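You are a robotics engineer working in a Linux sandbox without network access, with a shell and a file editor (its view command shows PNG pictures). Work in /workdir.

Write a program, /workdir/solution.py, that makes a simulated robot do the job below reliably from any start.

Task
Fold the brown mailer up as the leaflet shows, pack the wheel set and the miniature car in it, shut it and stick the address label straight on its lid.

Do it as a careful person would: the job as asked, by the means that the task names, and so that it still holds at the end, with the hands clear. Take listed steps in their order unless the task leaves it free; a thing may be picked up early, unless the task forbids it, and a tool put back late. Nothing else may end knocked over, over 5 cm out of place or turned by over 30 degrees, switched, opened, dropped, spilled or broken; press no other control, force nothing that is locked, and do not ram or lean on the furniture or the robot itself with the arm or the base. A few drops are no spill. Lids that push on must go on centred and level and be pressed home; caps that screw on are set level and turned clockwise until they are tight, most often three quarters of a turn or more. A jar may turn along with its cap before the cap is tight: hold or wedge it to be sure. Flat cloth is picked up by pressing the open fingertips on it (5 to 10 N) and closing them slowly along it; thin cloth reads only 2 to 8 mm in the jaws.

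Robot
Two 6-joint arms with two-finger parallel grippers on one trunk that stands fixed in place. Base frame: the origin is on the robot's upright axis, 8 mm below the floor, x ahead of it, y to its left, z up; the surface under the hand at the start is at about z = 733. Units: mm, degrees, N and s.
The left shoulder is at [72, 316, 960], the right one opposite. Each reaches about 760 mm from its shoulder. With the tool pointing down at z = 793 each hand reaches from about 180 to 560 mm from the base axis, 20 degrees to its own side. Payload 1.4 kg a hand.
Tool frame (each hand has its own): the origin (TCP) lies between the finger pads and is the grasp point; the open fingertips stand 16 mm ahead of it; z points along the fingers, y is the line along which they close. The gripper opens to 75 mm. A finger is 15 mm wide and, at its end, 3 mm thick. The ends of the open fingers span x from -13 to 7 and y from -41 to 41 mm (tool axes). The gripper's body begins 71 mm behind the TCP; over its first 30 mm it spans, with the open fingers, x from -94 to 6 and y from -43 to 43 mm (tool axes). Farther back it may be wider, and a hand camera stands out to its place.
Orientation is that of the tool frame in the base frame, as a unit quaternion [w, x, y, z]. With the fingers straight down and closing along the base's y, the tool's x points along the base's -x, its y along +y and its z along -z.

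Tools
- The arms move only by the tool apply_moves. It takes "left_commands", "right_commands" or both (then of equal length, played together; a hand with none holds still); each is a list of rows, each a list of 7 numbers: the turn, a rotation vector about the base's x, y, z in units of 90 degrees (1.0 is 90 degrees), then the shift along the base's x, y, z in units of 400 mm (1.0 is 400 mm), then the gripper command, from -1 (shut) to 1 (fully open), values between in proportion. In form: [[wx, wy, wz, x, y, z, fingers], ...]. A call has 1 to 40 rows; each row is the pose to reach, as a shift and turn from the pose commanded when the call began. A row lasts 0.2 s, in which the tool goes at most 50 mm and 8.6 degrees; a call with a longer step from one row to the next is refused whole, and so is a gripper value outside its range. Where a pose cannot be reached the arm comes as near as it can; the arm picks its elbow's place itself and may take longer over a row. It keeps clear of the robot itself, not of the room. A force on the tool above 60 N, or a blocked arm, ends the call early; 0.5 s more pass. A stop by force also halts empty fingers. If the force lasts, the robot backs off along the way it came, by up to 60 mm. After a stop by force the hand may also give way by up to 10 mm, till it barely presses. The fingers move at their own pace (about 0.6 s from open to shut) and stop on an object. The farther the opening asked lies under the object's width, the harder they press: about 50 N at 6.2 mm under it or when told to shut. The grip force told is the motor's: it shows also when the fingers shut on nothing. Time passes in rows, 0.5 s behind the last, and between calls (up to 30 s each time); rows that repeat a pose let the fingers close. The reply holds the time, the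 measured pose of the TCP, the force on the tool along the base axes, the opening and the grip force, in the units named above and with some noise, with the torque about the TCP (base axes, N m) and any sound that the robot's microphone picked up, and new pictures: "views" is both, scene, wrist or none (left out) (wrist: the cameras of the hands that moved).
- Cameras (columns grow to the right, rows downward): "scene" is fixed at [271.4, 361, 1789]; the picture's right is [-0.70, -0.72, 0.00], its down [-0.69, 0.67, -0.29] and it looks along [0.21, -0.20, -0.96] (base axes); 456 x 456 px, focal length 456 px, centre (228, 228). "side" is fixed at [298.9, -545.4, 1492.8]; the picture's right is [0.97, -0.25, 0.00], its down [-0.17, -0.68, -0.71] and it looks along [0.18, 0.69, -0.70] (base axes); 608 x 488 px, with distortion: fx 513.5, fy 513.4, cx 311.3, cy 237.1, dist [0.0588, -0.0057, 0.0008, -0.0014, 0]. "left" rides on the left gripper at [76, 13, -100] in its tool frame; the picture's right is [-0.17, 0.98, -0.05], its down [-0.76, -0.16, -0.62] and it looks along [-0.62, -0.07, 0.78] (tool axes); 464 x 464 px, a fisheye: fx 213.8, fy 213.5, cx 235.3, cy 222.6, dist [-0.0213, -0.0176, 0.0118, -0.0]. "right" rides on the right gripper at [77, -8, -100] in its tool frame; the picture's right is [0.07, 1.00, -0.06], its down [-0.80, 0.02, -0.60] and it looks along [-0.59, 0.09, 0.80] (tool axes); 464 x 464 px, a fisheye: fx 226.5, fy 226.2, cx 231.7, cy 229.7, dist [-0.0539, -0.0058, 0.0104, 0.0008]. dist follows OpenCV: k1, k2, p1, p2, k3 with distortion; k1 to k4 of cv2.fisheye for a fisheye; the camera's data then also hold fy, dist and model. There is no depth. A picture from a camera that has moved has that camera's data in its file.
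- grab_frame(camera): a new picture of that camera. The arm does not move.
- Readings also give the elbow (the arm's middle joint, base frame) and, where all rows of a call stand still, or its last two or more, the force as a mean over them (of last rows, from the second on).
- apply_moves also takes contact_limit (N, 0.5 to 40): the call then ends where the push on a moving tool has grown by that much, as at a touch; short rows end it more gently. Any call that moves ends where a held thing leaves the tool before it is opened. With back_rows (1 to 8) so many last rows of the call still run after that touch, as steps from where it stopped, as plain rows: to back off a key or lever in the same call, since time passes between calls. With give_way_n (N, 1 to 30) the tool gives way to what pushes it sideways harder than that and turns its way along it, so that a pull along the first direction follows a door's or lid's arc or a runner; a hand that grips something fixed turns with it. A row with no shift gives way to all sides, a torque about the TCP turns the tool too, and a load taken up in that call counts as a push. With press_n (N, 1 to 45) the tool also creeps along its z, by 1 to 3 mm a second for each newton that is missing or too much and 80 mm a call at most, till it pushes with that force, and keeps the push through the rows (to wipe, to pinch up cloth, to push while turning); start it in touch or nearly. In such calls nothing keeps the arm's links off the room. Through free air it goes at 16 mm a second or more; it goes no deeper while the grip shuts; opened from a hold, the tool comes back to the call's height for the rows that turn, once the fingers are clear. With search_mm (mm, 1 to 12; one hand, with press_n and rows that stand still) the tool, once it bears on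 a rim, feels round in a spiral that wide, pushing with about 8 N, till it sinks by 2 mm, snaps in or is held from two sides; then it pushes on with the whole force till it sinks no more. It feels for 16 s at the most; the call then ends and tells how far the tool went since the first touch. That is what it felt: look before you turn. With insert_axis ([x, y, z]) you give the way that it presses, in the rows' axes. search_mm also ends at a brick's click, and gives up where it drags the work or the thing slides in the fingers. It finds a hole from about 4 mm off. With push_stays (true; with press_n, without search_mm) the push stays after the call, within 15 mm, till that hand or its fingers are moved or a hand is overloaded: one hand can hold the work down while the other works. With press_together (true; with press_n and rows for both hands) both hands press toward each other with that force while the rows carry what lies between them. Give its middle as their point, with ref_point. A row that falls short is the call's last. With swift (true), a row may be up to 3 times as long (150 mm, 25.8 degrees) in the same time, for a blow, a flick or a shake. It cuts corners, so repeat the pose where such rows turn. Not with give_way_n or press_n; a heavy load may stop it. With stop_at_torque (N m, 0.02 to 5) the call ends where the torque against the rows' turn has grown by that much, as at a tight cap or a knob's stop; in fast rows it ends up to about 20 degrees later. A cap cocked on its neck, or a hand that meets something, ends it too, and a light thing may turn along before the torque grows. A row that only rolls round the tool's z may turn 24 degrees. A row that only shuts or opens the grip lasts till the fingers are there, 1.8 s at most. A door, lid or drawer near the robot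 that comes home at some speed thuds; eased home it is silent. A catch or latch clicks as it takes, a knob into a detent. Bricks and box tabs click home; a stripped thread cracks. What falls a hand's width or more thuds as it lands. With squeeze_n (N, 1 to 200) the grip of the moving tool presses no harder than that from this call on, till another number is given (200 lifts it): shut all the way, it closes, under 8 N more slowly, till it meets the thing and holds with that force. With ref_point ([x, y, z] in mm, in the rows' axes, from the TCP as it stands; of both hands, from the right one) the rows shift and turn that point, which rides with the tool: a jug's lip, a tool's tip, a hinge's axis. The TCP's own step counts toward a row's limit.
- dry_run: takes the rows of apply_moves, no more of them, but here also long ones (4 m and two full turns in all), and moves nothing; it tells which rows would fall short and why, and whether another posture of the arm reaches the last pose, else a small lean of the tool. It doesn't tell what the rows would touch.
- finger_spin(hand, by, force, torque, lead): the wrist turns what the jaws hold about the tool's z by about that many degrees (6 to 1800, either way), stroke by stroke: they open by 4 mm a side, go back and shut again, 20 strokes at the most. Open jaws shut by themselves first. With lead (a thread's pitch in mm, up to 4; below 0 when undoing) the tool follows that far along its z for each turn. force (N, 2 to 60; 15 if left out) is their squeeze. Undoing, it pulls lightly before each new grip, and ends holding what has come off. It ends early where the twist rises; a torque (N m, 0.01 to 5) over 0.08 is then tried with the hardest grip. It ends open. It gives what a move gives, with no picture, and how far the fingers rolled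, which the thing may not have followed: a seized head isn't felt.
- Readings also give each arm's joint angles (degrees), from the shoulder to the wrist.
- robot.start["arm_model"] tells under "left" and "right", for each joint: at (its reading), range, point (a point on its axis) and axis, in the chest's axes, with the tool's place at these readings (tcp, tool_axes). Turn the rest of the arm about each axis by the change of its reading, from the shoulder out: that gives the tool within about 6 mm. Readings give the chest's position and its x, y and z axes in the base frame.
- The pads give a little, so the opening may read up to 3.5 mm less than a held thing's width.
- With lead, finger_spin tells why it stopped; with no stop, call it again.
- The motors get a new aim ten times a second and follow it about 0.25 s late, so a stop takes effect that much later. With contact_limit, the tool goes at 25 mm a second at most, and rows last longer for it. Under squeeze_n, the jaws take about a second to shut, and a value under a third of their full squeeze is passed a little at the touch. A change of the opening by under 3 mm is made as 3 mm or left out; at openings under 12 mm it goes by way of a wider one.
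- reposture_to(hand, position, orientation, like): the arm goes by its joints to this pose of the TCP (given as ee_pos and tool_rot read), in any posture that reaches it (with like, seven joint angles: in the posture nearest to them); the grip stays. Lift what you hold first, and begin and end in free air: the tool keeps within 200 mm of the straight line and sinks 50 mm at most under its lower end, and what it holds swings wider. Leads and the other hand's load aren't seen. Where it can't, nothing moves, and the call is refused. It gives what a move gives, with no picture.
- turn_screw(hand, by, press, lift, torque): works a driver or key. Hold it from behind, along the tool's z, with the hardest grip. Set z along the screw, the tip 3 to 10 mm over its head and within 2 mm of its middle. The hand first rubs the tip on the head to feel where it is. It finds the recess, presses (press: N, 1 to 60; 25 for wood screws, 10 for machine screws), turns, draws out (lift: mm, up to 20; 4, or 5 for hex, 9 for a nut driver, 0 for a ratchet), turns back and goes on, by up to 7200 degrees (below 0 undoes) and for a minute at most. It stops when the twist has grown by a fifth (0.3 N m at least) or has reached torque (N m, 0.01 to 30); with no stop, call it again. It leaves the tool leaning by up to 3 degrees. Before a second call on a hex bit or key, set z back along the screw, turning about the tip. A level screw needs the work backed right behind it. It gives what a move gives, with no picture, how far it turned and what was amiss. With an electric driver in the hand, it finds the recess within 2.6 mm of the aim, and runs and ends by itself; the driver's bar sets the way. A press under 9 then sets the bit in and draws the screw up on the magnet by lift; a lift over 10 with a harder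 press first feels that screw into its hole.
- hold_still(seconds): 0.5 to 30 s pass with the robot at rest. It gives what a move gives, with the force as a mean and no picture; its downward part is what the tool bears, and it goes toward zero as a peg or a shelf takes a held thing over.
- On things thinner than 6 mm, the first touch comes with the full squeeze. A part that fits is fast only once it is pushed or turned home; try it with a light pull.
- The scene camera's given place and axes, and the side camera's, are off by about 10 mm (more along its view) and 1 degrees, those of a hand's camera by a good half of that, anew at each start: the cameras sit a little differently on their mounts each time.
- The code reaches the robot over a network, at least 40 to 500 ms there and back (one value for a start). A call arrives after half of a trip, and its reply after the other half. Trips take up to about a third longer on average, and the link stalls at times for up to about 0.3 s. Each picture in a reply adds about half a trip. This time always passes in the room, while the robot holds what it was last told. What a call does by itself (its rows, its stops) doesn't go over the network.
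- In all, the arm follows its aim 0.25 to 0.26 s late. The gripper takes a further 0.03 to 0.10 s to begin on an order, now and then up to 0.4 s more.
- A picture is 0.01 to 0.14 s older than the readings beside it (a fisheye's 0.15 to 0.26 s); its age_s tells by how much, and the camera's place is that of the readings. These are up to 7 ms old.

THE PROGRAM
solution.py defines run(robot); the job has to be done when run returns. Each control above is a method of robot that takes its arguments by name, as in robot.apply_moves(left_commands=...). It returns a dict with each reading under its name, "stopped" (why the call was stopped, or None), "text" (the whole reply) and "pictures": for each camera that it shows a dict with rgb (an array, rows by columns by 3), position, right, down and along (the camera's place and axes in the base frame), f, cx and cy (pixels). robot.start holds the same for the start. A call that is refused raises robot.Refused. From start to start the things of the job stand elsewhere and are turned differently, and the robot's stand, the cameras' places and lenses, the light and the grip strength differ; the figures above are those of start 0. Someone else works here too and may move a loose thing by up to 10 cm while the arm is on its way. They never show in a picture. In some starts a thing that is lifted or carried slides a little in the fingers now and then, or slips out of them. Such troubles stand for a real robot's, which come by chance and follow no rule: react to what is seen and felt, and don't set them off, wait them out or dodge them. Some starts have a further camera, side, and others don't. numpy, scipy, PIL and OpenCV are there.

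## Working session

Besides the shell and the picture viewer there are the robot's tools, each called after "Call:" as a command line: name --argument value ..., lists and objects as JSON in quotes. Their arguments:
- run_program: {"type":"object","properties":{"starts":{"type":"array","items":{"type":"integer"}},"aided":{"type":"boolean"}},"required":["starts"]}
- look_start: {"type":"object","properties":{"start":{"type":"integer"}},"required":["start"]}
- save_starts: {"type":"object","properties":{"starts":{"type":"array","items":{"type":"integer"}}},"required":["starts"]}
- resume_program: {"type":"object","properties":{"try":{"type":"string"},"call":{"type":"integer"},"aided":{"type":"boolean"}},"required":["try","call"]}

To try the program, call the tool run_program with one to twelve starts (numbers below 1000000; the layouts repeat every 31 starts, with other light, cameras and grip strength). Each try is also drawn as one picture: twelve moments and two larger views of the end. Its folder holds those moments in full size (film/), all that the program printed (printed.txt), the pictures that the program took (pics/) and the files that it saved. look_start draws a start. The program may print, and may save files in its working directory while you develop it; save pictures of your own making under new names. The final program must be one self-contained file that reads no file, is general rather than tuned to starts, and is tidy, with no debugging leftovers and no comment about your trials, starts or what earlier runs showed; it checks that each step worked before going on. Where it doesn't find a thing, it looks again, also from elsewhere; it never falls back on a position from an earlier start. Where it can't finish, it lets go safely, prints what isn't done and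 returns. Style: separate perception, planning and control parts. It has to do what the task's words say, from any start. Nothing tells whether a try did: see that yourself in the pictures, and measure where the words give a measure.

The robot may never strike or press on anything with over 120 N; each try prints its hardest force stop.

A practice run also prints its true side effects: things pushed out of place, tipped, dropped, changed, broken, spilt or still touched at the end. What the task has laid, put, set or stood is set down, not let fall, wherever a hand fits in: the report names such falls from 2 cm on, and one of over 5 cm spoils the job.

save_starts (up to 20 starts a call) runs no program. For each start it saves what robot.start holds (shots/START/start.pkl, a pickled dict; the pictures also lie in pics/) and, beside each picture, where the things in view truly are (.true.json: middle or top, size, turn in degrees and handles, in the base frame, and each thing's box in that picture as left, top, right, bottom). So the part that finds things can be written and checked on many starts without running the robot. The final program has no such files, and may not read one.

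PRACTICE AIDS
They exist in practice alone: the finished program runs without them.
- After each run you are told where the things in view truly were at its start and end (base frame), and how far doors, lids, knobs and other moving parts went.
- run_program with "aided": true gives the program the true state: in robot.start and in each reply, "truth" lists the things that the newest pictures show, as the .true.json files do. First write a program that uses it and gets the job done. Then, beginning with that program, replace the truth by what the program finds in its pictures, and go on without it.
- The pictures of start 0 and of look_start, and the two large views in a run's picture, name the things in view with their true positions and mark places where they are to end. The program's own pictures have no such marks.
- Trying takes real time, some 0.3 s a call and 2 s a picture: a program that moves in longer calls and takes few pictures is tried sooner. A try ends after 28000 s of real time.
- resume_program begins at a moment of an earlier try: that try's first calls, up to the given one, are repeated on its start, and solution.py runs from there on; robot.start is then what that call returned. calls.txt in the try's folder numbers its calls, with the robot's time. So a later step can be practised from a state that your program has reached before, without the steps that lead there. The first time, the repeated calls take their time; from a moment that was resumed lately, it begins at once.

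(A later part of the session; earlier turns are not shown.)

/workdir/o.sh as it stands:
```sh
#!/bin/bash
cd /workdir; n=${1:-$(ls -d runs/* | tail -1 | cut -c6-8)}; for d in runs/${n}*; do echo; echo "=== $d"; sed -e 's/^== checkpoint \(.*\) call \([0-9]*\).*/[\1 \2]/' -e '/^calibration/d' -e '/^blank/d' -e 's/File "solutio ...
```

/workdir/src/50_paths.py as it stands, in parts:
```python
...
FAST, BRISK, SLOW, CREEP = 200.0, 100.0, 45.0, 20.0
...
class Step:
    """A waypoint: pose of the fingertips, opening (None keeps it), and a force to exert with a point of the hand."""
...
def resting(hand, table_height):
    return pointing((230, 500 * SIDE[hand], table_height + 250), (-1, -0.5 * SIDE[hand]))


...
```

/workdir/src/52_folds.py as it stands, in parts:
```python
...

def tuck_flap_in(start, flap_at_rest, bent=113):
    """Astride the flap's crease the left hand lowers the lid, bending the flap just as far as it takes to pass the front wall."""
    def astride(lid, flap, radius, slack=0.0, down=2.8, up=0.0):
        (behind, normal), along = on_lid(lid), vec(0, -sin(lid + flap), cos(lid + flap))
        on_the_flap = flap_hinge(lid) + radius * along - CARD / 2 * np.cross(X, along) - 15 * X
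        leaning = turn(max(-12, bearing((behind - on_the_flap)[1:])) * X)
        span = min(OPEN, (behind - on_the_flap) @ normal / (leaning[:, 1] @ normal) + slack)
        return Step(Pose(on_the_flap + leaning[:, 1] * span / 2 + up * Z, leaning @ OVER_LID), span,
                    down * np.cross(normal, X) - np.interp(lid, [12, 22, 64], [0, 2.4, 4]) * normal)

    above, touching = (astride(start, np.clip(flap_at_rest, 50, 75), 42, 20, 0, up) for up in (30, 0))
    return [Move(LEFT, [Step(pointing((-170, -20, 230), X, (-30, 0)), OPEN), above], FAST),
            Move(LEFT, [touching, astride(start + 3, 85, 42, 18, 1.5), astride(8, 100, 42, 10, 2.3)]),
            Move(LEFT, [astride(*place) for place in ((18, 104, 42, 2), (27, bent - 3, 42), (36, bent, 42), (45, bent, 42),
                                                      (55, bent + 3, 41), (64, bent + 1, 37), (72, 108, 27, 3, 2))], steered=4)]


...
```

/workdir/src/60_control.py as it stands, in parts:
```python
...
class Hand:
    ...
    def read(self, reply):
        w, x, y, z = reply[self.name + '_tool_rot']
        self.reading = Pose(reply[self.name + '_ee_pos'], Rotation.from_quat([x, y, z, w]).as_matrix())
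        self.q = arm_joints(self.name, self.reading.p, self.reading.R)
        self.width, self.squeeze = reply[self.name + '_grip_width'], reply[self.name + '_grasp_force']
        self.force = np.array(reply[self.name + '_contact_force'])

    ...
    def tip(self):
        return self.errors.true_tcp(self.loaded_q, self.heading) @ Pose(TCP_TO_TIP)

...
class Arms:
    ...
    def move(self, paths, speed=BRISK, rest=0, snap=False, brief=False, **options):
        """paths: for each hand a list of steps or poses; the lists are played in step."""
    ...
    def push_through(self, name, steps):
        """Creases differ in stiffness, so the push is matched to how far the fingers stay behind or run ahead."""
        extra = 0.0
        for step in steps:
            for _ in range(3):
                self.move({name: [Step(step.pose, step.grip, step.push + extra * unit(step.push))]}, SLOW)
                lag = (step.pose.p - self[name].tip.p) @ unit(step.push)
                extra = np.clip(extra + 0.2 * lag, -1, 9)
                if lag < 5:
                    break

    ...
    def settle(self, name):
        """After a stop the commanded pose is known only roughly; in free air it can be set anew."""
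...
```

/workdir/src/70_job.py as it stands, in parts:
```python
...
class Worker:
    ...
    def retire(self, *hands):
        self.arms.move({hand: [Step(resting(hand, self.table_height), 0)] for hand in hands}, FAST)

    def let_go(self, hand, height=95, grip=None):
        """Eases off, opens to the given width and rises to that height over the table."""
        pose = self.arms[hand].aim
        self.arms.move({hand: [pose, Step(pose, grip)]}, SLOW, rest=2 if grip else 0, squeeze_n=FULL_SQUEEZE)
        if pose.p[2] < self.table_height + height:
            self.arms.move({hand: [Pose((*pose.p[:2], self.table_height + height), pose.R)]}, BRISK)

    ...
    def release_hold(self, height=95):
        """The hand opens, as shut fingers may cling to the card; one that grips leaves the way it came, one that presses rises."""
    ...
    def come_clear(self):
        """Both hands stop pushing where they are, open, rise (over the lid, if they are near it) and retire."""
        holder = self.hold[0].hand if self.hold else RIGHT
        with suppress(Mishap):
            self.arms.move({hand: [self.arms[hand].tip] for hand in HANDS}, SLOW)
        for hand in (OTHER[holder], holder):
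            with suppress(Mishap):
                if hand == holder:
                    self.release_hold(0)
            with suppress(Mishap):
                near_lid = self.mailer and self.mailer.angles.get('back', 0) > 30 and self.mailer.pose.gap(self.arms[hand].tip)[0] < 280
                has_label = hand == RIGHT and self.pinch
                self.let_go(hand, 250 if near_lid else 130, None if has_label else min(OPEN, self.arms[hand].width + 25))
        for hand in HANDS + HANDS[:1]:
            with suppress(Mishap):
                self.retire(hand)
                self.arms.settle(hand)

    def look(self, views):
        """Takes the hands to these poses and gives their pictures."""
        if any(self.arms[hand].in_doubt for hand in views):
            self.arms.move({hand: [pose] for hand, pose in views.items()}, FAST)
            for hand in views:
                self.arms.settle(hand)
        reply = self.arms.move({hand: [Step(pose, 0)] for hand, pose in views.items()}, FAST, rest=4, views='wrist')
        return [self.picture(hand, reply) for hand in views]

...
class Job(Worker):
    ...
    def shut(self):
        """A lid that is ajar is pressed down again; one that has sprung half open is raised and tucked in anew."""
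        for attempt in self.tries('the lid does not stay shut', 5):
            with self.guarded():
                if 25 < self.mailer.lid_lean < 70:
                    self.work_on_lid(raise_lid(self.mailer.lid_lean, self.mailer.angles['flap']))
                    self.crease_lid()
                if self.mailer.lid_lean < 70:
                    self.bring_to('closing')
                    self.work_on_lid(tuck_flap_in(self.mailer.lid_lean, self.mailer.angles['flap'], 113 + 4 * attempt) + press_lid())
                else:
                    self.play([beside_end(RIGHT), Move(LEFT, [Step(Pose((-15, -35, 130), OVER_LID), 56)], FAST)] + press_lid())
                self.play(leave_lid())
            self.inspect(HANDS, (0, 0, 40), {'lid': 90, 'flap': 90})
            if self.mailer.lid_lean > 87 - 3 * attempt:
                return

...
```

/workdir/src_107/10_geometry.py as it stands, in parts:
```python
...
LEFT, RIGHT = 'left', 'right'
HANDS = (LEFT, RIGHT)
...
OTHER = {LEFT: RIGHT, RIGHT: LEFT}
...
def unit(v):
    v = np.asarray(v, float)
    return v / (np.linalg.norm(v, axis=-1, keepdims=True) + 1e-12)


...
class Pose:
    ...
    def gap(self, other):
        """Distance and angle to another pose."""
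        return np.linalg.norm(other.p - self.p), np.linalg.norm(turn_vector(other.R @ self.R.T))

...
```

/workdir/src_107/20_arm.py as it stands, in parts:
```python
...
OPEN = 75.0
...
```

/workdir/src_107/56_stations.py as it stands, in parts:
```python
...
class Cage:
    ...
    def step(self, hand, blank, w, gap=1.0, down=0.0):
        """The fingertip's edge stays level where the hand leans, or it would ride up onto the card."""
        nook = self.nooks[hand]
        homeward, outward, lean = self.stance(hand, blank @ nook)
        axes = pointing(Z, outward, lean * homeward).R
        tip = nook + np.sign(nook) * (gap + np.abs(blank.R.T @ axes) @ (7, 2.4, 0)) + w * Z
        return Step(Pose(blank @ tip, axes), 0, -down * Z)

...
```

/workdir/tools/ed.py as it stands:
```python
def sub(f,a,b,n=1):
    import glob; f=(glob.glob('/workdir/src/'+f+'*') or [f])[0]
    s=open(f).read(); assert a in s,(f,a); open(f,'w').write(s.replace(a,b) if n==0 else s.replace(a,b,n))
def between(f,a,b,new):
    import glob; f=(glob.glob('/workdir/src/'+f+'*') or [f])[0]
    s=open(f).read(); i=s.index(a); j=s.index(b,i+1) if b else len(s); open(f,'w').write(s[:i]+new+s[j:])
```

```bash
cd /workdir && sed -i 's/bent=113/bent=114/' src/52_folds.py && sed -i 's/113 + 4 \* attempt/114 + 4 * attempt/' src/70_job.py && BOTH=1 python tools/tc.py 107_start78 159 207 | cut -c1-150; sed -n '/^def set_front_wall/,/^def /p' src/52_folds.py
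```

```text
159  l[-30 249 169] F[0 0 0] w0 R[ -28 -250  168] F[-3  0  0] w0 box [434, 33, 727] 9 t0 B=88 F=17 flap=-17 lbe=-24 rbe=-24 rfe=1
160  L[-51 -16 101] F[-1  3 -1] w0 r[ -28 -250  168] F[-1  0  0] w0
161  L[-51  13  52] F[-2  2  0] w0 r[ -28 -250  168] F[-2  0  1] w0
162  L[-49  13  13] F[-2  3  1] w0 r[ -28 -250  168] F[-1  0  0] w0 rbe=-24
163  L[-59  18  -8] F[ -1   0 -40] w0 r[ -28 -250  168] F[-1 -1  0] w0
164  l[-59  19  -8] F[ -2   2 -37] w0 R[ -69 -131   41] F[ 0  1 -1] w0
165  l[-59  19  -8] F[ -1   1 -39] w0 R[-68 -92  33] F[-2  5  0] w0 F=42
166  l[-59  19  -8] F[ -2   2 -40] w0 R[-69 -81  40] F[-1  4 -1] w0 F=56
167  l[-59  19  -8] F[  0   2 -40] w0 R[-69 -75  44] F[-1  5  1] w0 F=63
168  l[-59  19  -8] F[ -1   2 -39] w0 R[-69 -56  50] F[0 4 1] w0 F=87
169  l[-59  19  -8] F[ -1   1 -39] w0 R[-69 -56  50] F[2 3 1] w0
170  l[-59  19  -8] F[ -1   2 -40] w0 R[-69 -56  50] F[2 2 2] w0
171  l[-59  19  -8] F[ -1   1 -39] w0 R[-69 -56  50] F[1 3 1] w0
172  L[-59  19  -8] F[ -2   1 -40] w0 R[-69 -57  50] F[-1  2  1] w0
173  l[-59  19  -8] F[ -1   1 -39] w0 R[-69 -66  45] F[0 2 0] w25 F=89
174  l[-59  18  -8] F[ -1   1 -39] w0 R[-67 -59 247] F[1 0 0] w25 F=49 flap=-17
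175  L[-52  14   3] F[ 1 -1 -4] w12 r[-67 -59 247] F[0 0 1] w25
176  L[-56  19   4] F[0 0 0] w12 r[-67 -59 247] F[ 1 -1  2] w25 [433, B=86
177  L[-56  25   5] F[ 0 -1 -2] w37 r[-68 -55 247] F[0 0 0] w25 [434, 30, 10 B=78
178  L[-58  25  67] F[-2  2  0] w37 r[-68 -55 247] F[0 0 1] w25 flap=-17
179  L[-57  25  67] F[-1  0  0] w37 r[-68 -55 247] F[ 0 -1  0] w25
180  L[-254  302  249] F[2 3 2] w0 r[  46 -163  247] F[0 0 1] w25 [384, 133, -18 B=73 flap=-18 rfe=1
181  l[-255  303  250] F[0 1 1] w0 r[  46 -163  247] F[0 1 1] w25
182  l[-253  304  250] F[1 1 0] w0 R[  51 -648  249] F[ 1 -1  0] w0 lbe=-19
183  l[-253  304  250] F[1 1 1] w0 r[  52 -648  249] F[2 0 0] w0
184  L[-253  304  250] F[0 1 0] w0 r[  52 -648  249] F[ 1 -1  1] w0
185  l[-254  303  250] F[0 1 0] w0 R[  94 -288  194] F[0 2 0] w0 F=49 rfe=1
186  l[-254  303  250] F[0 0 0] w0 R[ 183 -317  166] F[1 1 0] w0
187  L[-52 -16 101] F[-1 -1 -1] w0 r[ 183 -317  166] F[3 0 0] w0 B=73
188  L[-52  14  53] F[-1  1  0] w0 r[ 183 -317  166] F[2 0 0] w0 rbe=-20
189  L[-52  15  11] F[ 0  0 -2] w0 r[ 183 -317  166] F[ 2 -1  1] w0
190  L[-62  14  -4] F[ -1   1 -35] w0 r[ 183 -317  166] F[1 0 1] w0
191  L[-62  14  -4] F[ -1   0 -35] w0 r[ 183 -317  166] F[ 2 -1  0] w0
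192  L[-62  14  -4] F[ -1   0 -35] w0 r[ 183 -317  166] F[2 1 0] w0
193  l[-62  14  -4] F[ -2   1 -34] w0 R[ -75 -130   40] F[ 2  2 -2] w0
194  l[-62  14  -4] F[ -2   0 -35] w0 R[-72 -81  40] F[0 2 0] w0 F=56
195  l[-62  14  -4] F[ -2   1 -34] w0 R[-73 -71  46] F[0 3 2] w0 F=70
196  l[-62  14  -4] F[ -2   1 -33] w0 R[-73 -61  49] F[0 2 1] w0 F=82
197  l[-62  14  -4] F[ -1   2 -34] w0 R[ 31 -70  45] F[3 2 0] w0 F=72 rfe=1
198  l[-62  14  -4] F[ -1   1 -34] w0 R[ 31 -57  48] F[ 2  4 -1] w0 F=86
199  l[-62  14  -4] F[ -1   1 -34] w0 R[ 32 -45  48] F[ 2  5 -1] w0 F=101
200  l[-62  14  -4] F[ -2   0 -33] w0 R[ 37 -32  47] F[ 2  4 -1] w0 F=115
201  l[-62  14  -4] F[ -1   1 -34] w0 R[ 37 -22  40] F[ 1  4 -2] w0 F=129 rbe=-20
202  l[-62  14  -4] F[ -1   1 -33] w0 R[ 37 -18  35] F[ 3  6 -4] w0 F=136 lfe=-3 rfe=-3
203  l[-62  14  -4] F[ -1  -1 -36] w0 R[35 -8 14] F[  0   4 -16] w0 F=160 lfe=-76 rfe=-76
204  l[-62  14  -4] F[ -2   0 -36] w0 R[ 39 -71  43] F[-1 -2  0] w0 F=93 lfe=-41 rfe=-41
205  l[-62  14  -4] F[ -2   0 -36] w0 R[ -35 -248  170] F[-1 -2  1] w0 rbe=-20
206  l[-62  14  -4] F[ -3   0 -36] w0 R[ -39 -221  194] F[-1 -1  0] w0
207  l[-62  14  -4] F[ -1   0 -35] w0 R[  51 -251  166] F[2 0 0] w0
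def set_front_wall(effort):
    """The wall is raised at its near end, where the leaning hand has room, and bent over beyond the hand that holds the floor."""
    outside = [pointing((-70, -HALF_DEPTH - out, w), NEAR_END, (0, -45)) for out, w in ((78, 40), (73, 4), (58, 4))]
    up = [on_long_wall(-1, -70, *place) for place in ((20, 54, 55), (35, 50, 60), (50, 48, 55), (68, 48, 45), (85, 49, 42))]
    sweep = ((78, 50, 42, 0.5), (90, 51, 40), (103, 51, 40), (116, 50, 40), (128, 48, 40), (140, 46, 40))
    return [Move(RIGHT, [Step(outside[0], 0)], FAST), Move(RIGHT, outside[1:] + up[:3]), Move(RIGHT, up[3:], firm=True),
            *overfold(RIGHT, 42, sweep, effort), beside_long_wall(RIGHT)]


def grip_front_wall(hand, u=45, w=36, lean=25, force=10):
```

```bash
cd /workdir && python - <<'E'
exec(open('tools/ed.py').read())
sub('60_','''                self.move({name: [Step(step.pose, step.grip, step.push + extra * unit(step.push))]}, SLOW)
''','''                if 'short by' in self.move({name: [Step(step.pose, step.grip, step.push + extra * unit(step.push))]}, SLOW)['text']:
                    break
''')
between('70_','''        for hand in (OTHER[holder], holder):''','    def look(self','''        for hand, last_try in product((OTHER[holder], holder), (False,)):
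            pass

''')
between('70_','''        for hand, last_try in product''','    def look(self','''        for least_height in (120, 120, 0):
            for hand in (OTHER[holder], holder):
                with suppress(Mishap):
                    if hand == holder:
                        self.release_hold(0)
                with suppress(Mishap):
                    self.rise_clear(hand)
                with suppress(Mishap):
                    if self.arms[hand].tip.p[2] > self.table_height + least_height:
                        self.retire(hand)
                        self.arms.settle(hand)
            if all(self.arms[hand].tip.gap(resting(hand, self.table_height))[0] < 30 for hand in HANDS):
                return

    def rise_clear(self, hand):
        near_lid = self.mailer and self.mailer.angles.get('back', 0) > 30 and self.mailer.pose.gap(self.arms[hand].tip)[0] < 280
        has_label = hand == RIGHT and self.pinch
        self.let_go(hand, 250 if near_lid else 130, None if has_label else min(OPEN, self.arms[hand].width + 25))

''')
E
./mk.sh exp/g.py; sed -n '/def come_clear/,/def look(/p' src/70_job.py
```

```text
    def come_clear(self):
        """Both hands stop pushing where they are, open, rise (over the lid, if they are near it) and retire."""
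        holder = self.hold[0].hand if self.hold else RIGHT
        with suppress(Mishap):
            self.arms.move({hand: [self.arms[hand].tip] for hand in HANDS}, SLOW)
        for least_height in (120, 120, 0):
            for hand in (OTHER[holder], holder):
                with suppress(Mishap):
                    if hand == holder:
                        self.release_hold(0)
                with suppress(Mishap):
                    self.rise_clear(hand)
                with suppress(Mishap):
                    if self.arms[hand].tip.p[2] > self.table_height + least_height:
                        self.retire(hand)
                        self.arms.settle(hand)
            if all(self.arms[hand].tip.gap(resting(hand, self.table_height))[0] < 30 for hand in HANDS):
                return

    def rise_clear(self, hand):
        near_lid = self.mailer and self.mailer.angles.get('back', 0) > 30 and self.mailer.pose.gap(self.arms[hand].tip)[0] < 280
        has_label = hand == RIGHT and self.pinch
        self.let_go(hand, 250 if near_lid else 130, None if has_label else min(OPEN, self.arms[hand].width + 25))

    def look(self, views):
```

Call:
run_program --starts '[64,70,72,76,80,88]' --aided true

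```text
start 64: the program ran to its end; ended at 1346 s after 511 calls; force stops 0; side effects: none; picture: runs/113_start64/film.png
truly, at the start (base frame, mm): brown mailer middle [394.0, 108.0, 736.0], turned -122.0 degrees; wheel set middle [490.0, 399.0, 744.0], turned -89.0 degrees; brown mailer inside top [397.0, 106.0, 737.0], turned -122.0 degrees; miniature car middle [362.0, 407.0, 744.0], turned 138.0 degrees; address label middle [482.0, -283.0, 809.0], turned -48.0 degrees; brown mailer right wall top middle [312.0, -23.0, 736.0], turned to 0.0 degrees (shut 90.0, open 0.0); brown mailer right inner wall middle [293.0, -52.0, 736.0], turned to 0.0 degrees (shut 90.0, open 0.0); brown mailer right outer wall middle [330.0, 6.0, 736.0], turned to -0.0 degrees (shut 90.0, open 0.0); brown mailer right front ear middle [265.0, 60.0, 736.0], turned to -0.0 degrees (shut 90.0, open 0.0); brown mailer right back ear middle [407.0, -29.0, 736.0], turned to 0.0 degrees (shut 90.0, open 0.0); brown mailer left front ear middle [381.0, 244.0, 736.0], turned to -0.0 degrees (shut 90.0, open 0.0); brown mailer front wall middle [322.0, 153.0, 736.0], turned to 0.0 degrees (shut 90.0, open 0.0); brown mailer back wall middle [466.0, 63.0, 736.0], turned to -0.0 degrees (shut 90.0, open 0.0); brown mailer right lid wing middle [483.0, -67.0, 736.0], turned to 0.0 degrees (shut 90.0, open 0.0); brown mailer left outer wall middle [458.0, 209.0, 736.0], turned to -0.0 degrees (shut 90.0, open 0.0); brown mailer left wall top middle [476.0, 239.0, 736.0], turned to 0.0 degrees (shut 90.0, open 0.0)
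truly, at the end (base frame, mm): brown mailer middle [438.0, 159.0, 736.0], turned -80.0 degrees; wheel set middle [442.0, 134.0, 747.0], turned 9.0 degrees; brown mailer inside top [442.0, 160.0, 737.0], turned -80.0 degrees; miniature car middle [427.0, 194.0, 747.0], turned -170.0 degrees; address label middle [438.0, 160.0, 798.0], turned -80.0 degrees; lemon jelly jar middle [394.0, -555.0, 766.0], turned -39.0 degrees; cherry jelly jar middle [444.0, -616.0, 766.0], turned -86.0 degrees; grape jelly jar middle [514.0, -460.0, 766.0], turned -75.0 degrees; brown mailer left wall top middle [423.0, 243.0, 799.0], turned to 89.9 degrees (shut 90.0, open 0.0); brown mailer left front ear middle [393.0, 238.0, 766.0], turned to 89.5 degrees (shut 90.0, open 0.0); mint jelly jar middle [533.0, -606.0, 766.0], turned -35.0 degrees; brown mailer left outer wall middle [423.0, 247.0, 767.0], turned to 89.6 degrees (shut 90.0, open 0.0); brown mailer left inner wall middle [424.0, 240.0, 768.0], turned to 89.5 degrees (shut 90.0, open 0.0); brown mailer left lid wing middle [426.0, 234.0, 773.0], turned to 94.7 degrees (shut 90.0, open 0.0); brown mailer left back ear middle [452.0, 248.0, 765.0], turned to 89.5 degrees (shut 90.0, open 0.0); peach jelly jar middle [590.0, -393.0, 766.0], turned -76.0 degrees
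truly, parts that move: brown mailer right wall top turns from 90 (shut) to 0 (open) degrees: 0 at the start, -0.1 to 98.2 on the way, 89.9 at the end; brown mailer right inner wall turns from 90 (shut) to 0 (open) degrees: 0 at the start, 0 to 106.1 on the way, 89.4 at the end; brown mailer right outer wall turns from 90 (shut) to 0 (open) degrees: -0 at the start, -0.1 to 90.6 on the way, 89.6 at the end; brown mailer right front ear turns from 90 (shut) to 0 (open) degrees: -0 at the start, -70.6 to 172 on the way, 89.9 at the end; brown mailer right back ear turns from 90 (shut) to 0 (open) degrees: 0 at the start, -49.5 to 171.2 on the way, 90 at the end; brown mailer left front ear turns from 90 (shut) to 0 (open) degrees: -0 at the start, -70.6 to 171.9 on the way, 89.5 at the end; brown mailer front wall turns from 90 (shut) to 0 (open) degrees: 0 at the start, 0 to 158.8 on the way, 89.3 at the end; brown mailer back wall turns from 90 (shut) to 0 (open) degrees: -0 at the start, -0.1 to 152.4 on the way, 91.1 at the end

start 70: the program ran to its end; ended at 1334 s after 537 calls; force stops 0; side effects: none; picture: runs/113_start70/film.png
truly, at the start (base frame, mm): brown mailer middle [442.0, -12.0, 719.0], turned -100.0 degrees; wheel set middle [705.0, 207.0, 727.0], turned -59.0 degrees; brown mailer inside top [446.0, -13.0, 721.0], turned -100.0 degrees; miniature car middle [430.0, 376.0, 728.0], turned 141.0 degrees; address label middle [439.0, -373.0, 793.0], turned -86.0 degrees; brown mailer right wall top middle [416.0, -165.0, 719.0], turned to 0.0 degrees (shut 90.0, open 0.0); brown mailer right front ear middle [341.0, -105.0, 719.0], turned to -0.0 degrees (shut 90.0, open 0.0); brown mailer right inner wall middle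 [410.0, -199.0, 719.0], turned to 0.0 degrees (shut 90.0, open 0.0); brown mailer right outer wall middle [422.0, -131.0, 719.0], turned to -0.0 degrees (shut 90.0, open 0.0); brown mailer right back ear middle [506.0, -134.0, 719.0], turned to 0.0 degrees (shut 90.0, open 0.0); brown mailer front wall middle [359.0, 2.0, 719.0], turned to 0.0 degrees (shut 90.0, open 0.0); brown mailer back wall middle [526.0, -27.0, 719.0], turned to -0.0 degrees (shut 90.0, open 0.0); label feeder middle [482.0, -370.0, 755.0], turned -86.0 degrees; brown mailer left front ear middle [378.0, 109.0, 719.0], turned to -0.0 degrees (shut 90.0, open 0.0); brown mailer right lid wing middle [591.0, -140.0, 719.0], turned to 0.0 degrees (shut 90.0, open 0.0); brown mailer left wall top middle [469.0, 140.0, 719.0], turned to 0.0 degrees (shut 90.0, open 0.0)
truly, at the end (base frame, mm): brown mailer middle [417.0, 89.0, 719.0], turned -92.0 degrees; wheel set middle [416.0, 68.0, 730.0], turned -2.0 degrees; brown mailer inside top [421.0, 89.0, 721.0], turned -92.0 degrees; miniature car middle [414.0, 126.0, 731.0], turned 178.0 degrees; address label middle [418.0, 90.0, 782.0], turned -92.0 degrees; lemon jelly jar middle [378.0, -688.0, 750.0], turned -66.0 degrees; label feeder middle [482.0, -370.0, 755.0], turned -86.0 degrees; grape jelly jar middle [479.0, -663.0, 750.0], turned -55.0 degrees; crate cover middle [109.0, 832.0, 797.0], its own corners [[-139.0, 521.0, 798.0], [361.0, 540.0, 797.0], [357.0, 1140.0, 797.0], [-143.0, 1121.0, 797.0]], 100% lying open; cherry jelly jar middle [445.0, -775.0, 750.0], turned -92.0 degrees; brown mailer left wall top middle [420.0, 174.0, 782.0], turned to 91.0 degrees (shut 90.0, open 0.0); brown mailer left front ear middle [390.0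, 175.0, 750.0], turned to 89.5 degrees (shut 90.0, open 0.0); brown mailer left outer wall middle [420.0, 178.0, 751.0], turned to 89.6 degrees (shut 90.0, open 0.0); brown mailer left inner wall middle [420.0, 171.0, 751.0], turned to 88.3 degrees (shut 90.0, open 0.0); brown mailer left lid wing middle [421.0, 165.0, 757.0], turned to 94.0 degrees (shut 90.0, open 0.0)
truly, parts that move: brown mailer right wall top turns from 90 (shut) to 0 (open) degrees: 0 at the start, 0 to 98.2 on the way, 90.4 at the end; brown mailer right front ear turns from 90 (shut) to 0 (open) degrees: -0 at the start, -72.9 to 171.9 on the way, 89.7 at the end; brown mailer right inner wall turns from 90 (shut) to 0 (open) degrees: 0 at the start, -0.3 to 108.7 on the way, 88.9 at the end; brown mailer right outer wall turns from 90 (shut) to 0 (open) degrees: -0 at the start, -0.1 to 90.6 on the way, 89.6 at the end; brown mailer right back ear turns from 90 (shut) to 0 (open) degrees: 0 at the start, -56.6 to 170.7 on the way, 89.5 at the end; brown mailer front wall turns from 90 (shut) to 0 (open) degrees: 0 at the start, 0 to 159.5 on the way, 89.2 at the end; brown mailer back wall turns from 90 (shut) to 0 (open) degrees: -0 at the start, -0.1 to 154.5 on the way, 91.2 at the end; brown mailer left front ear turns from 90 (shut) to 0 (open) degrees: -0 at the start, -72.9 to 172 on the way, 89.5 at the end

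start 72: the program ran to its end; ended at 1288 s after 516 calls; force stops 1, the hardest at 60 N; side effects: none; picture: runs/113_start72/film.png
truly, at the start (base frame, mm): brown mailer middle [396.0, -80.0, 716.0], turned -57.0 degrees; wheel set middle [470.0, 171.0, 724.0], turned 60.0 degrees; brown mailer inside top [400.0, -78.0, 718.0], turned -57.0 degrees; miniature car middle [594.0, 277.0, 725.0], turned -48.0 degrees; address label middle [545.0, -347.0, 790.0], turned -119.0 degrees; brown mailer front wall middle [325.0, -126.0, 716.0], turned to 0.0 degrees (shut 90.0, open 0.0); brown mailer right front ear middle [385.0, -217.0, 716.0], turned to -0.0 degrees (shut 90.0, open 0.0); brown mailer left front ear middle [267.0, -34.0, 716.0], turned to -0.0 degrees (shut 90.0, open 0.0); brown mailer right outer wall middle [461.0, -181.0, 716.0], turned to -0.0 degrees (shut 90.0, open 0.0); brown mailer left outer wall middle [331.0, 21.0, 716.0], turned to -0.0 degrees (shut 90.0, open 0.0); brown mailer right wall top middle [480.0, -211.0, 716.0], turned to 0.0 degrees (shut 90.0, open 0.0); brown mailer left wall top middle [313.0, 50.0, 716.0], turned to -0.0 degrees (shut 90.0, open 0.0); brown mailer back wall middle [468.0, -34.0, 716.0], turned to -0.0 degrees (shut 90.0, open 0.0); brown mailer right inner wall middle [499.0, -239.0, 716.0], turned to 0.0 degrees (shut 90.0, open 0.0); brown mailer left inner wall middle [294.0, 79.0, 716.0], turned to 0.0 degrees (shut 90.0, open 0.0); brown mailer right back ear middle [525.0, -126.0, 716.0], turned to 0.0 degrees (shut 90.0, open 0.0)
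truly, at the end (base frame, mm): brown mailer middle [420.0, 95.0, 716.0], turned -91.0 degrees; wheel set middle [416.0, 74.0, 727.0], turned 180.0 degrees; brown mailer inside top [424.0, 95.0, 718.0], turned -91.0 degrees; miniature car middle [419.0, 129.0, 728.0], turned -2.0 degrees; address label middle [420.0, 95.0, 779.0], turned -91.0 degrees; lemon jelly jar middle [285.0, -743.0, 747.0], turned -65.0 degrees; crate cover middle [149.0, 809.0, 794.0], its own corners [[-136.0, 534.0, 795.0], [361.0, 488.0, 794.0], [434.0, 1083.0, 794.0], [-63.0, 1129.0, 794.0]], 100% lying open; grape jelly jar middle [374.0, -753.0, 747.0], turned -116.0 degrees; peach jelly jar middle [431.0, -715.0, 747.0], turned -140.0 degrees; cherry jelly jar middle [276.0, -827.0, 747.0], turned -99.0 degrees; brown mailer left wall top middle [421.0, 180.0, 779.0], turned to 90.8 degrees (shut 90.0, open 0.0); brown mailer left front ear middle [391.0, 180.0, 747.0], turned to 89.5 degrees (shut 90.0, open 0.0); mint jelly jar middle [365.0, -837.0, 747.0], turned -48.0 degrees; label feeder middle [583.0, -368.0, 752.0], turned -119.0 degrees; brown mailer left outer wall middle [421.0, 183.0, 748.0], turned to 89.6 degrees (shut 90.0, open 0.0); brown mailer left inner wall middle [421.0, 176.0, 748.0], turned to 88.6 degrees (shut 90.0, open 0.0)
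truly, parts that move: brown mailer front wall turns from 90 (shut) to 0 (open) degrees: 0 at the start, 0 to 160.5 on the way, 89.3 at the end; brown mailer right front ear turns from 90 (shut) to 0 (open) degrees: -0 at the start, -75.5 to 172 on the way, 89.8 at the end; brown mailer left front ear turns from 90 (shut) to 0 (open) degrees: -0 at the start, -76.2 to 172 on the way, 89.5 at the end; brown mailer right outer wall turns from 90 (shut) to 0 (open) degrees: -0 at the start, -0.1 to 90.6 on the way, 89.6 at the end; brown mailer left outer wall turns from 90 (shut) to 0 (open) degrees: -0 at the start, -0.1 to 90.7 on the way, 89.6 at the end; brown mailer right wall top turns from 90 (shut) to 0 (open) degrees: 0 at the start, -1.7 to 98.3 on the way, 94.3 at the end; brown mailer left wall top turns from 90 (shut) to 0 (open) degrees: -0 at the start, -0 to 95.5 on the way, 90.8 at the end; brown mailer back wall turns from 90 (shut) to 0 (open) degrees: -0 at the start, -0.1 to 152.2 on the way, 91.1 at the end

start 76: the program ran to its end; ended at 1155 s after 475 calls; force stops 0; side effects: none; picture: runs/113_start76/film.png
truly, at the start (base frame, mm): brown mailer middle [472.0, 39.0, 736.0], turned 95.0 degrees; wheel set middle [547.0, 334.0, 743.0], turned -2.0 degrees; brown mailer inside top [468.0, 39.0, 737.0], turned 95.0 degrees; miniature car middle [265.0, 401.0, 745.0], turned 156.0 degrees; address label middle [510.0, -289.0, 810.0], turned -52.0 degrees; brown mailer right inner wall middle [454.0, 227.0, 736.0], turned to 0.0 degrees (shut 90.0, open 0.0); brown mailer right back ear middle [378.0, 139.0, 736.0], turned to 0.0 degrees (shut 90.0, open 0.0); brown mailer right wall top middle [457.0, 193.0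, 736.0], turned to 0.0 degrees (shut 90.0, open 0.0); brown mailer right outer wall middle [460.0, 159.0, 736.0], turned to -0.0 degrees (shut 90.0, open 0.0); brown mailer right lid wing middle [294.0, 123.0, 736.0], turned to 0.0 degrees (shut 90.0, open 0.0); lemon jelly jar middle [483.0, -657.0, 766.0], turned -48.0 degrees; brown mailer right front ear middle [545.0, 155.0, 736.0], turned to -0.0 degrees (shut 90.0, open 0.0); brown mailer back wall middle [387.0, 31.0, 736.0], turned to -0.0 degrees (shut 90.0, open 0.0); brown mailer lid middle [304.0, 23.0, 736.0], turned to -0.0 degrees (shut 90.0, open 0.0); peach jelly jar middle [590.0, -588.0, 766.0], turned -6.0 degrees; label feeder middle [544.0, -262.0, 772.0], turned -52.0 degrees
truly, at the end (base frame, mm): brown mailer middle [438.0, 153.0, 736.0], turned -81.0 degrees; wheel set middle [440.0, 130.0, 746.0], turned 9.0 degrees; brown mailer inside top [442.0, 154.0, 737.0], turned -81.0 degrees; miniature car middle [426.0, 188.0, 748.0], turned -171.0 degrees; address label middle [439.0, 154.0, 798.0], turned -80.0 degrees; brown mailer left wall top middle [424.0, 237.0, 799.0], turned to 89.2 degrees (shut 90.0, open 0.0); brown mailer left front ear middle [394.0, 232.0, 766.0], turned to 89.5 degrees (shut 90.0, open 0.0); brown mailer left outer wall middle [424.0, 240.0, 768.0], turned to 89.6 degrees (shut 90.0, open 0.0); brown mailer left inner wall middle [425.0, 233.0, 768.0], turned to 90.1 degrees (shut 90.0, open 0.0); brown mailer left lid wing middle [427.0, 228.0, 773.0], turned to 93.4 degrees (shut 90.0, open 0.0); brown mailer left back ear middle [453.0, 242.0, 766.0], turned to 89.5 degrees (shut 90.0, open 0.0); cherry jelly jar middle [499.0, -741.0, 766.0], turned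 -82.0 degrees; grape jelly jar middle [571.0, -640.0, 766.0], turned -99.0 degrees; peach jelly jar middle [590.0, -588.0, 766.0], turned -6.0 degrees
truly, parts that move: brown mailer right inner wall turns from 90 (shut) to 0 (open) degrees: 0 at the start, 0 to 109.1 on the way, 86.5 at the end; brown mailer right back ear turns from 90 (shut) to 0 (open) degrees: 0 at the start, -54.1 to 171.6 on the way, 90 at the end; brown mailer right wall top turns from 90 (shut) to 0 (open) degrees: 0 at the start, 0 to 98.1 on the way, 92.9 at the end; brown mailer right outer wall turns from 90 (shut) to 0 (open) degrees: -0 at the start, -0.1 to 90.6 on the way, 89.6 at the end; brown mailer right lid wing turns from 90 (shut) to 0 (open) degrees: 0 at the start, -1.5 to 160.8 on the way, 92.8 at the end; brown mailer right front ear turns from 90 (shut) to 0 (open) degrees: -0 at the start, -73 to 170.1 on the way, 90 at the end; brown mailer back wall turns from 90 (shut) to 0 (open) degrees: -0 at the start, -0 to 153.7 on the way, 91.1 at the end; brown mailer lid turns from 90 (shut) to 0 (open) degrees: -0 at the start, -24.3 to 91.5 on the way, 91.4 at the end

start 80: the program ran to its end; ended at 1275 s after 515 calls; force stops 0; side effects: none; picture: runs/113_start80/film.png
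truly, at the start (base frame, mm): brown mailer middle [426.0, 41.0, 731.0], turned -85.0 degrees; wheel set middle [647.0, 199.0, 738.0], turned -141.0 degrees; brown mailer inside top [430.0, 41.0, 733.0], turned -85.0 degrees; miniature car middle [641.0, 393.0, 740.0], turned 3.0 degrees; address label middle [585.0, -258.0, 805.0], turned -67.0 degrees; brown mailer right front ear middle [352.0, -74.0, 731.0], turned to -0.0 degrees (shut 90.0, open 0.0); brown mailer left front ear middle [335.0, 142.0, 731.0], turned to -0.0 degrees (shut 90.0, open 0.0); brown mailer left inner wall middle [411.0, 229.0, 731.0], turned to 0.0 degrees (shut 90.0, open 0.0); brown mailer left wall top middle [414.0, 195.0, 731.0], turned to 0.0 degrees (shut 90.0, open 0.0); brown mailer right outer wall middle [436.0, -79.0, 731.0], turned to -0.0 degrees (shut 90.0, open 0.0); brown mailer front wall middle [342.0, 34.0, 731.0], turned to -0.0 degrees (shut 90.0, open 0.0); brown mailer left outer wall middle [417.0, 160.0, 731.0], turned to -0.0 degrees (shut 90.0, open 0.0); brown mailer right wall top middle [439.0, -114.0, 731.0], turned to 0.0 degrees (shut 90.0, open 0.0); brown mailer right inner wall middle [442.0, -148.0, 731.0], turned to 0.0 degrees (shut 90.0, open 0.0); brown mailer left back ear middle [501.0, 155.0, 731.0], turned to 0.0 degrees (shut 90.0, open 0.0); brown mailer right back ear middle [518.0, -61.0, 731.0], turned to 0.0 degrees (shut 90.0, open 0.0)
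truly, at the end (base frame, mm): brown mailer middle [417.0, 98.0, 731.0], turned -91.0 degrees; wheel set middle [413.0, 75.0, 741.0], turned 179.0 degrees; brown mailer inside top [421.0, 98.0, 733.0], turned -91.0 degrees; miniature car middle [411.0, 137.0, 748.0], turned -11.0 degrees; address label middle [416.0, 99.0, 794.0], turned -91.0 degrees; cherry jelly jar middle [473.0, -703.0, 762.0], turned -92.0 degrees; brown mailer left wall top middle [418.0, 183.0, 795.0], turned to 89.0 degrees (shut 90.0, open 0.0); grape jelly jar middle [567.0, -587.0, 762.0], turned -159.0 degrees; brown mailer left front ear middle [388.0, 183.0, 762.0], turned to 89.5 degrees (shut 90.0, open 0.0); brown mailer left outer wall middle [418.0, 186.0, 763.0], turned to 89.6 degrees (shut 90.0, open 0.0); brown mailer left inner wall middle [418.0, 179.0, 764.0], turned to 90.3 degrees (shut 90.0, open 0.0); brown mailer left lid wing middle [419.0, 173.0, 769.0], turned to 93.9 degrees (shut 90.0, open 0.0); crate cover middle [142.0, 905.0, 809.0], its own corners [[-107.0, 595.0, 810.0], [393.0, 612.0, 809.0], [391.0, 1212.0, 809.0], [-109.0, 1195.0, 809.0]], 100% lying open
truly, parts that move: brown mailer right front ear turns from 90 (shut) to 0 (open) degrees: -0 at the start, -74.3 to 172 on the way, 90 at the end; brown mailer left front ear turns from 90 (shut) to 0 (open) degrees: -0 at the start, -74.3 to 172 on the way, 89.5 at the end; brown mailer left inner wall turns from 90 (shut) to 0 (open) degrees: 0 at the start, -0.4 to 130.4 on the way, 90.3 at the end; brown mailer left wall top turns from 90 (shut) to 0 (open) degrees: 0 at the start, 0 to 91.6 on the way, 89 at the end; brown mailer right outer wall turns from 90 (shut) to 0 (open) degrees: -0 at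 the start, -0.1 to 90.6 on the way, 89.6 at the end; brown mailer front wall turns from 90 (shut) to 0 (open) degrees: -0 at the start, -0 to 159.9 on the way, 89.2 at the end; brown mailer left outer wall turns from 90 (shut) to 0 (open) degrees: -0 at the start, -0.1 to 90.6 on the way, 89.6 at the end; brown mailer right wall top turns from 90 (shut) to 0 (open) degrees: 0 at the start, 0 to 91.7 on the way, 89.9 at the end

start 88: the program ran to its end; ended at 1464 s after 510 calls; force stops 0; side effects: none; picture: runs/113_start88/film.png
truly, at the start (base frame, mm): brown mailer middle [497.0, 304.0, 719.0], turned 127.0 degrees; wheel set middle [420.0, 551.0, 726.0], turned 60.0 degrees; brown mailer inside top [493.0, 301.0, 720.0], turned 127.0 degrees; miniature car middle [322.0, 513.0, 727.0], turned -117.0 degrees; address label middle [648.0, -175.0, 793.0], turned -115.0 degrees; brown mailer right lid wing middle [302.0, 282.0, 719.0], turned to 0.0 degrees (shut 90.0, open 0.0); brown mailer right back ear middle [365.0, 340.0, 719.0], turned to 0.0 degrees (shut 90.0, open 0.0); brown mailer lid middle [362.0, 202.0, 719.0], turned to -0.0 degrees (shut 90.0, open 0.0); brown mailer tuck flap middle [298.0, 155.0, 719.0], turned to -0.0 degrees (shut 90.0, open 0.0); brown mailer right wall top middle [403.0, 427.0, 719.0], turned to 0.0 degrees (shut 90.0, open 0.0); brown mailer right outer wall middle [424.0, 400.0, 719.0], turned to -0.0 degrees (shut 90.0, open 0.0); brown mailer back wall middle [428.0, 252.0, 719.0], turned to -0.0 degrees (shut 90.0, open 0.0); brown mailer right inner wall middle [383.0, 455.0, 719.0], turned to 0.0 degrees (shut 90.0, open 0.0); brown mailer left lid wing middle [422.0, 122.0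, 719.0], turned to 0.0 degrees (shut 90.0, open 0.0); brown mailer right front ear middle [498.0, 441.0, 719.0], turned to -0.0 degrees (shut 90.0, open 0.0); brown mailer left back ear middle [495.0, 167.0, 719.0], turned to 0.0 degrees (shut 90.0, open 0.0)
truly, at the end (base frame, mm): brown mailer middle [422.0, 96.0, 719.0], turned -89.0 degrees; wheel set middle [417.0, 73.0, 729.0], turned 1.0 degrees; brown mailer inside top [426.0, 96.0, 720.0], turned -89.0 degrees; miniature car middle [414.0, 132.0, 730.0], turned 180.0 degrees; address label middle [423.0, 93.0, 781.0], turned -89.0 degrees; lemon jelly jar middle [591.0, -501.0, 749.0], turned -46.0 degrees; brown mailer left wall top middle [420.0, 181.0, 782.0], turned to 88.9 degrees (shut 90.0, open 0.0); brown mailer left front ear middle [390.0, 180.0, 749.0], turned to 89.5 degrees (shut 90.0, open 0.0); brown mailer left outer wall middle [420.0, 184.0, 751.0], turned to 89.6 degrees (shut 90.0, open 0.0); brown mailer left inner wall middle [420.0, 177.0, 751.0], turned to 90.5 degrees (shut 90.0, open 0.0); brown mailer left lid wing middle [421.0, 171.0, 757.0], turned to 93.7 degrees (shut 90.0, open 0.0); brown mailer left back ear middle [449.0, 181.0, 749.0], turned to 89.5 degrees (shut 90.0, open 0.0)
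truly, parts that move: brown mailer right lid wing turns from 90 (shut) to 0 (open) degrees: 0 at the start, -1.5 to 162.5 on the way, 94.8 at the end; brown mailer right back ear turns from 90 (shut) to 0 (open) degrees: 0 at the start, -51.9 to 171.8 on the way, 89.5 at the end; brown mailer lid turns from 90 (shut) to 0 (open) degrees: -0 at the start, -20.1 to 91.5 on the way, 91.5 at the end; brown mailer tuck flap turns from 90 (shut) to 0 (open) degrees: -0 at the start, -56.8 to 118.6 on the way, 88.1 at the end; brown mailer right wall top turns from 90 (shut) to 0 (open) degrees: 0 at the start, -0.1 to 98 on the way, 90.6 at the end; brown mailer right outer wall turns from 90 (shut) to 0 (open) degrees: -0 at the start, -0.1 to 90.7 on the way, 89.6 at the end; brown mailer back wall turns from 90 (shut) to 0 (open) degrees: -0 at the start, -0.1 to 153.1 on the way, 91.1 at the end; brown mailer right inner wall turns from 90 (shut) to 0 (open) degrees: 0 at the start, 0 to 109.9 on the way, 88.8 at the end
```

```bash
cd /workdir && ./o.sh | grep -v 'l\[-15 '
```

```text
=== runs/113_start64
table [181. 593. 734.3] 7 484.0 feeder [501.8 -255.7] -42 stations 410,40,0:2 450,80,-90:2 380,180,-80:14 420,80,-80:5 430,160,-80:6
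[survey 20][slide_blank 89]
#110 right hand out of reach (row 9: meet the robot's body; short by 11.0 mm and 3.0 degrees)
Backing off: the right hand did not get to its place
[prise_edges 127][back_wall 161][front_wall 182][left_ears 230]
#243 heard: click, click
[left_wall 249]
 #259 l[-90 -100 102] e[-1 0 1] F[-1 -1 1] w40 moved[-96 -58 9] t0
[right_ears 292]
#301 heard: click, click
[right_wall 307]
 #317 l[-90 -100 102] e[-2 0 0] F[-3 0 0] w40 moved[95 18 1] t0
#329 stopped in row 6 (left hand): the held thing left the tool
[pack 356][crease_lid 411]
[shut 443]
label r [1.9 1.1 -0.4] 1.00
label r [0. 0.4 0.4] 0.73
label l [1.1 -8.7 -0.1] 0.83
[stick_label 461]
label l [-0.4 1.1 -0.7] 1.00
[smooth_label 505]
=== runs/113_start70
table [308.3 457.5 720.6] 1 464.0 feeder [476.5 -370.3] -84 stations 420,40,10:1 450,60,-90:1 450,60,-90:1 450,0,-90:0 410,100,-90:3
[survey 20]
 #36 wheel [695. 208.] 123 [81. 58.] err [-7.6 0.5] 2
#41 stopped in row 9 (left hand): the held thing left the tool
 #51 wheel [657. 302.] 166 [86. 47.] err [-7.3 1. ] -0
 #53 wheel [658. 300.] 165 [83. 48.] err [-6.3 -0.8] -1
[slide_blank 131][prise_edges 159][back_wall 193][front_wall 215]
 #257 fit 0.72 [0 -1 0] lbe=94(98)
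[left_ears 263]
#278 heard: click, click
[left_wall 284][right_ears 318]
 #328 r[85 30 30] e[-4 0 -4] F[0 -1 2] w17 rT=76 rI=94 moved[0 0 0] t3
 #329 r[85 30 32] e[-4 0 -5] F[0 -2 3] w16 rI=97 moved[0 0 0] t3
 #330 r[85 30 34] e[-3 -1 -7] F[2 -2 3] w15 rI=99 moved[0 0 0] t3
#333 heard: click, click
[right_wall 339][pack 384][crease_lid 437]
 #446 l[-90 -100 102] e[2 1 0] F[-1 -1 2] w40 moved[-83 -29 -1] t0
[shut 469]
label r [0.4 0.4 1.1] 0.71
label r [0.4 0.4 0.4] 0.94
label l [1.9 -8.6 0. ] 0.87
[stick_label 487]
label l [-0.4 1.9 -0.4] 1.00
[smooth_label 531]
=== runs/113_start72
table [298.2 406.1 720.7] -7 472.0 feeder [571.1 -374.4] -120 stations 420,40,10:1 420,20,-90:1 420,20,-90:1 420,20,-90:2 410,100,-90:2
[survey 20]
 #63 fit 0.32 [13 0 0]
[slide_blank 88]
 #99 l[0 245 10] e[-2 11 4] F[1 -1 -8] w73 flap=11
[prise_edges 116][back_wall 150]
#161 right hand out of reach (row 4: meet the other arm; short by 9.0 mm and 0.0 degrees)
Backing off: right hand out of reach, approached as far as the arm can: row 1 (row 1: the arm would meet the other arm; short by 26.0
[front_wall 199][left_ears 247]
#262 heard: click, click
[left_wall 268][right_ears 302]
 #313 r[85 30 32] e[-6 0 -3] F[-1 -1 2] w15 rT=75 rI=97 moved[0 0 0] t3
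 #314 r[85 30 34] e[-4 0 -4] F[2 -2 4] w13 rT=72 rI=103 moved[0 0 -1] t3
#317 heard: click, click; stopped in row 23 (right hand): the force on the tool passed its limit at 60 N (the readings are fr
Backing off: stopped in row 23 (right hand): the force on the tool passed its limit at 60 N (the readings are from after the stop); the commanded pose
[right_wall 329][pack 363][crease_lid 416]
[shut 448]
label r [-1.5 1.1 0.8] 1.00
label r [-0.8 -0.4 -0.4] 0.77
label l [1.8 -7.9 0.3] 0.85
[stick_label 466]
label l [-0.4 0.8 0. ] 1.00
[smooth_label 510]
=== runs/113_start76
table [161.2 453.3 735.3] 11 480.0 feeder [545.5 -256.7] -48 stations 410,40,10:1 430,20,-90:0 380,140,-80:4 420,80,-80:5 440,160,-80:8
[survey 20][slide_blank 66][prise_edges 94][back_wall 128][front_wall 149][left_ears 197]
#211 heard: click, click
[left_wall 217][right_ears 260]
#269 heard: click, click
[right_wall 277][pack 322][crease_lid 375]
[shut 407]
label r [0.8 1.1 -0.4] 0.90
label r [0.8 0.8 0. ] 0.71
label l [-1.1 -10.9 0. ] 0.83
[stick_label 425]
label l [0. 1.1 0.4] 1.00
[smooth_label 469]
=== runs/113_start80
table [329.5 521.7 729.7] 2 568.0 feeder [630.5 -245. ] -66 stations 440,20,0:3 450,80,-90:2 450,80,-90:3 450,40,-90:5 420,100,-90:4
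[survey 20]
 #22 wheel [649. 197.] 38 [79. 57.] err [-7.5 3.6] -1
[slide_blank 74]
 #97 r[-45 -72 25] e[-5 13 -14] F[0 -7 -32] w29 F=4
 #98 r[-45 -79 11] e[-3 33 -6] F[0 -8 -28] w0 
[prise_edges 115][back_wall 149]
 #170 fit 0.68 [-1 0 0] lfe=-43(-39)
[front_wall 170][left_ears 218]
#239 heard: click, click
[left_wall 245][right_ears 279]
#294 heard: click, click
[right_wall 300]
#336 stopped in row 5 (left hand): the held thing left the tool
Backing off: stopped in row 5 (left hand): the held thing left the tool; the commanded pose is now the measured one
[pack 362][crease_lid 415]
[shut 447]
label r [0.3 1.9 -1.1] 1.00
label r [-0.8 0.4 0.4] 0.87
label l [2.7 -5.3 -0.4] 0.90
[stick_label 465]
label l [-0.7 0. 0. ] 1.00
[smooth_label 509]
=== runs/113_start88
table [211.2 591.4 720.5] 13 464.0 feeder [674.5 -192.9] -117 stations 430,60,10:1 440,0,-90:0 480,-100,-100:4 440,0,-90:2 410,100,-90:3
[survey 22][slide_blank 94]
 #117 r[-45 -72 25] e[1 13 -13] F[-2 -2 -33] w44 F=4
 #118 r[-45 -79 11] e[-8 18 -10] F[0 -7 -28] w0 moved[-3 -20 1] t0
 #119 r[-45 -82 11] e[-6 -13 2] F[0 2 -6] w74 
[prise_edges 135][back_wall 169][front_wall 190]
 #220 l[-111 99 16] e[-2 -5 -10] F[0 -4 2] w0 
[left_ears 238]
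#249 heard: click, click
[left_wall 255]
 #265 l[-90 -100 102] e[0 -1 -2] F[-2 -3 0] w40 moved[97 44 -10] t0
 #279 r[175 0 27] e[-4 -5 -11] F[0 -5 -36] w66 rI=42
[right_ears 298]
#306 heard: click, click
 #308 r[76 30 20] e[2 -8 -11] F[2 0 -24] w27 
[right_wall 312]
 #322 l[-90 -100 102] e[0 -1 -3] F[-4 -2 1] w40 moved[-90 -50 8] t0
[pack 357][crease_lid 410]
 #419 l[-90 -100 102] e[0 -1 -2] F[-1 -1 0] w40 moved[-104 -32 0] t0
[shut 442]
label r [-2.3 6.4 2.2] 1.00
label r [0.4 -6.4 0. ] 0.94
label l [2.7 -4.9 -0.4] 0.87
[stick_label 460]
label l [2.3 2.6 -0.4] 1.00
[smooth_label 504]
```

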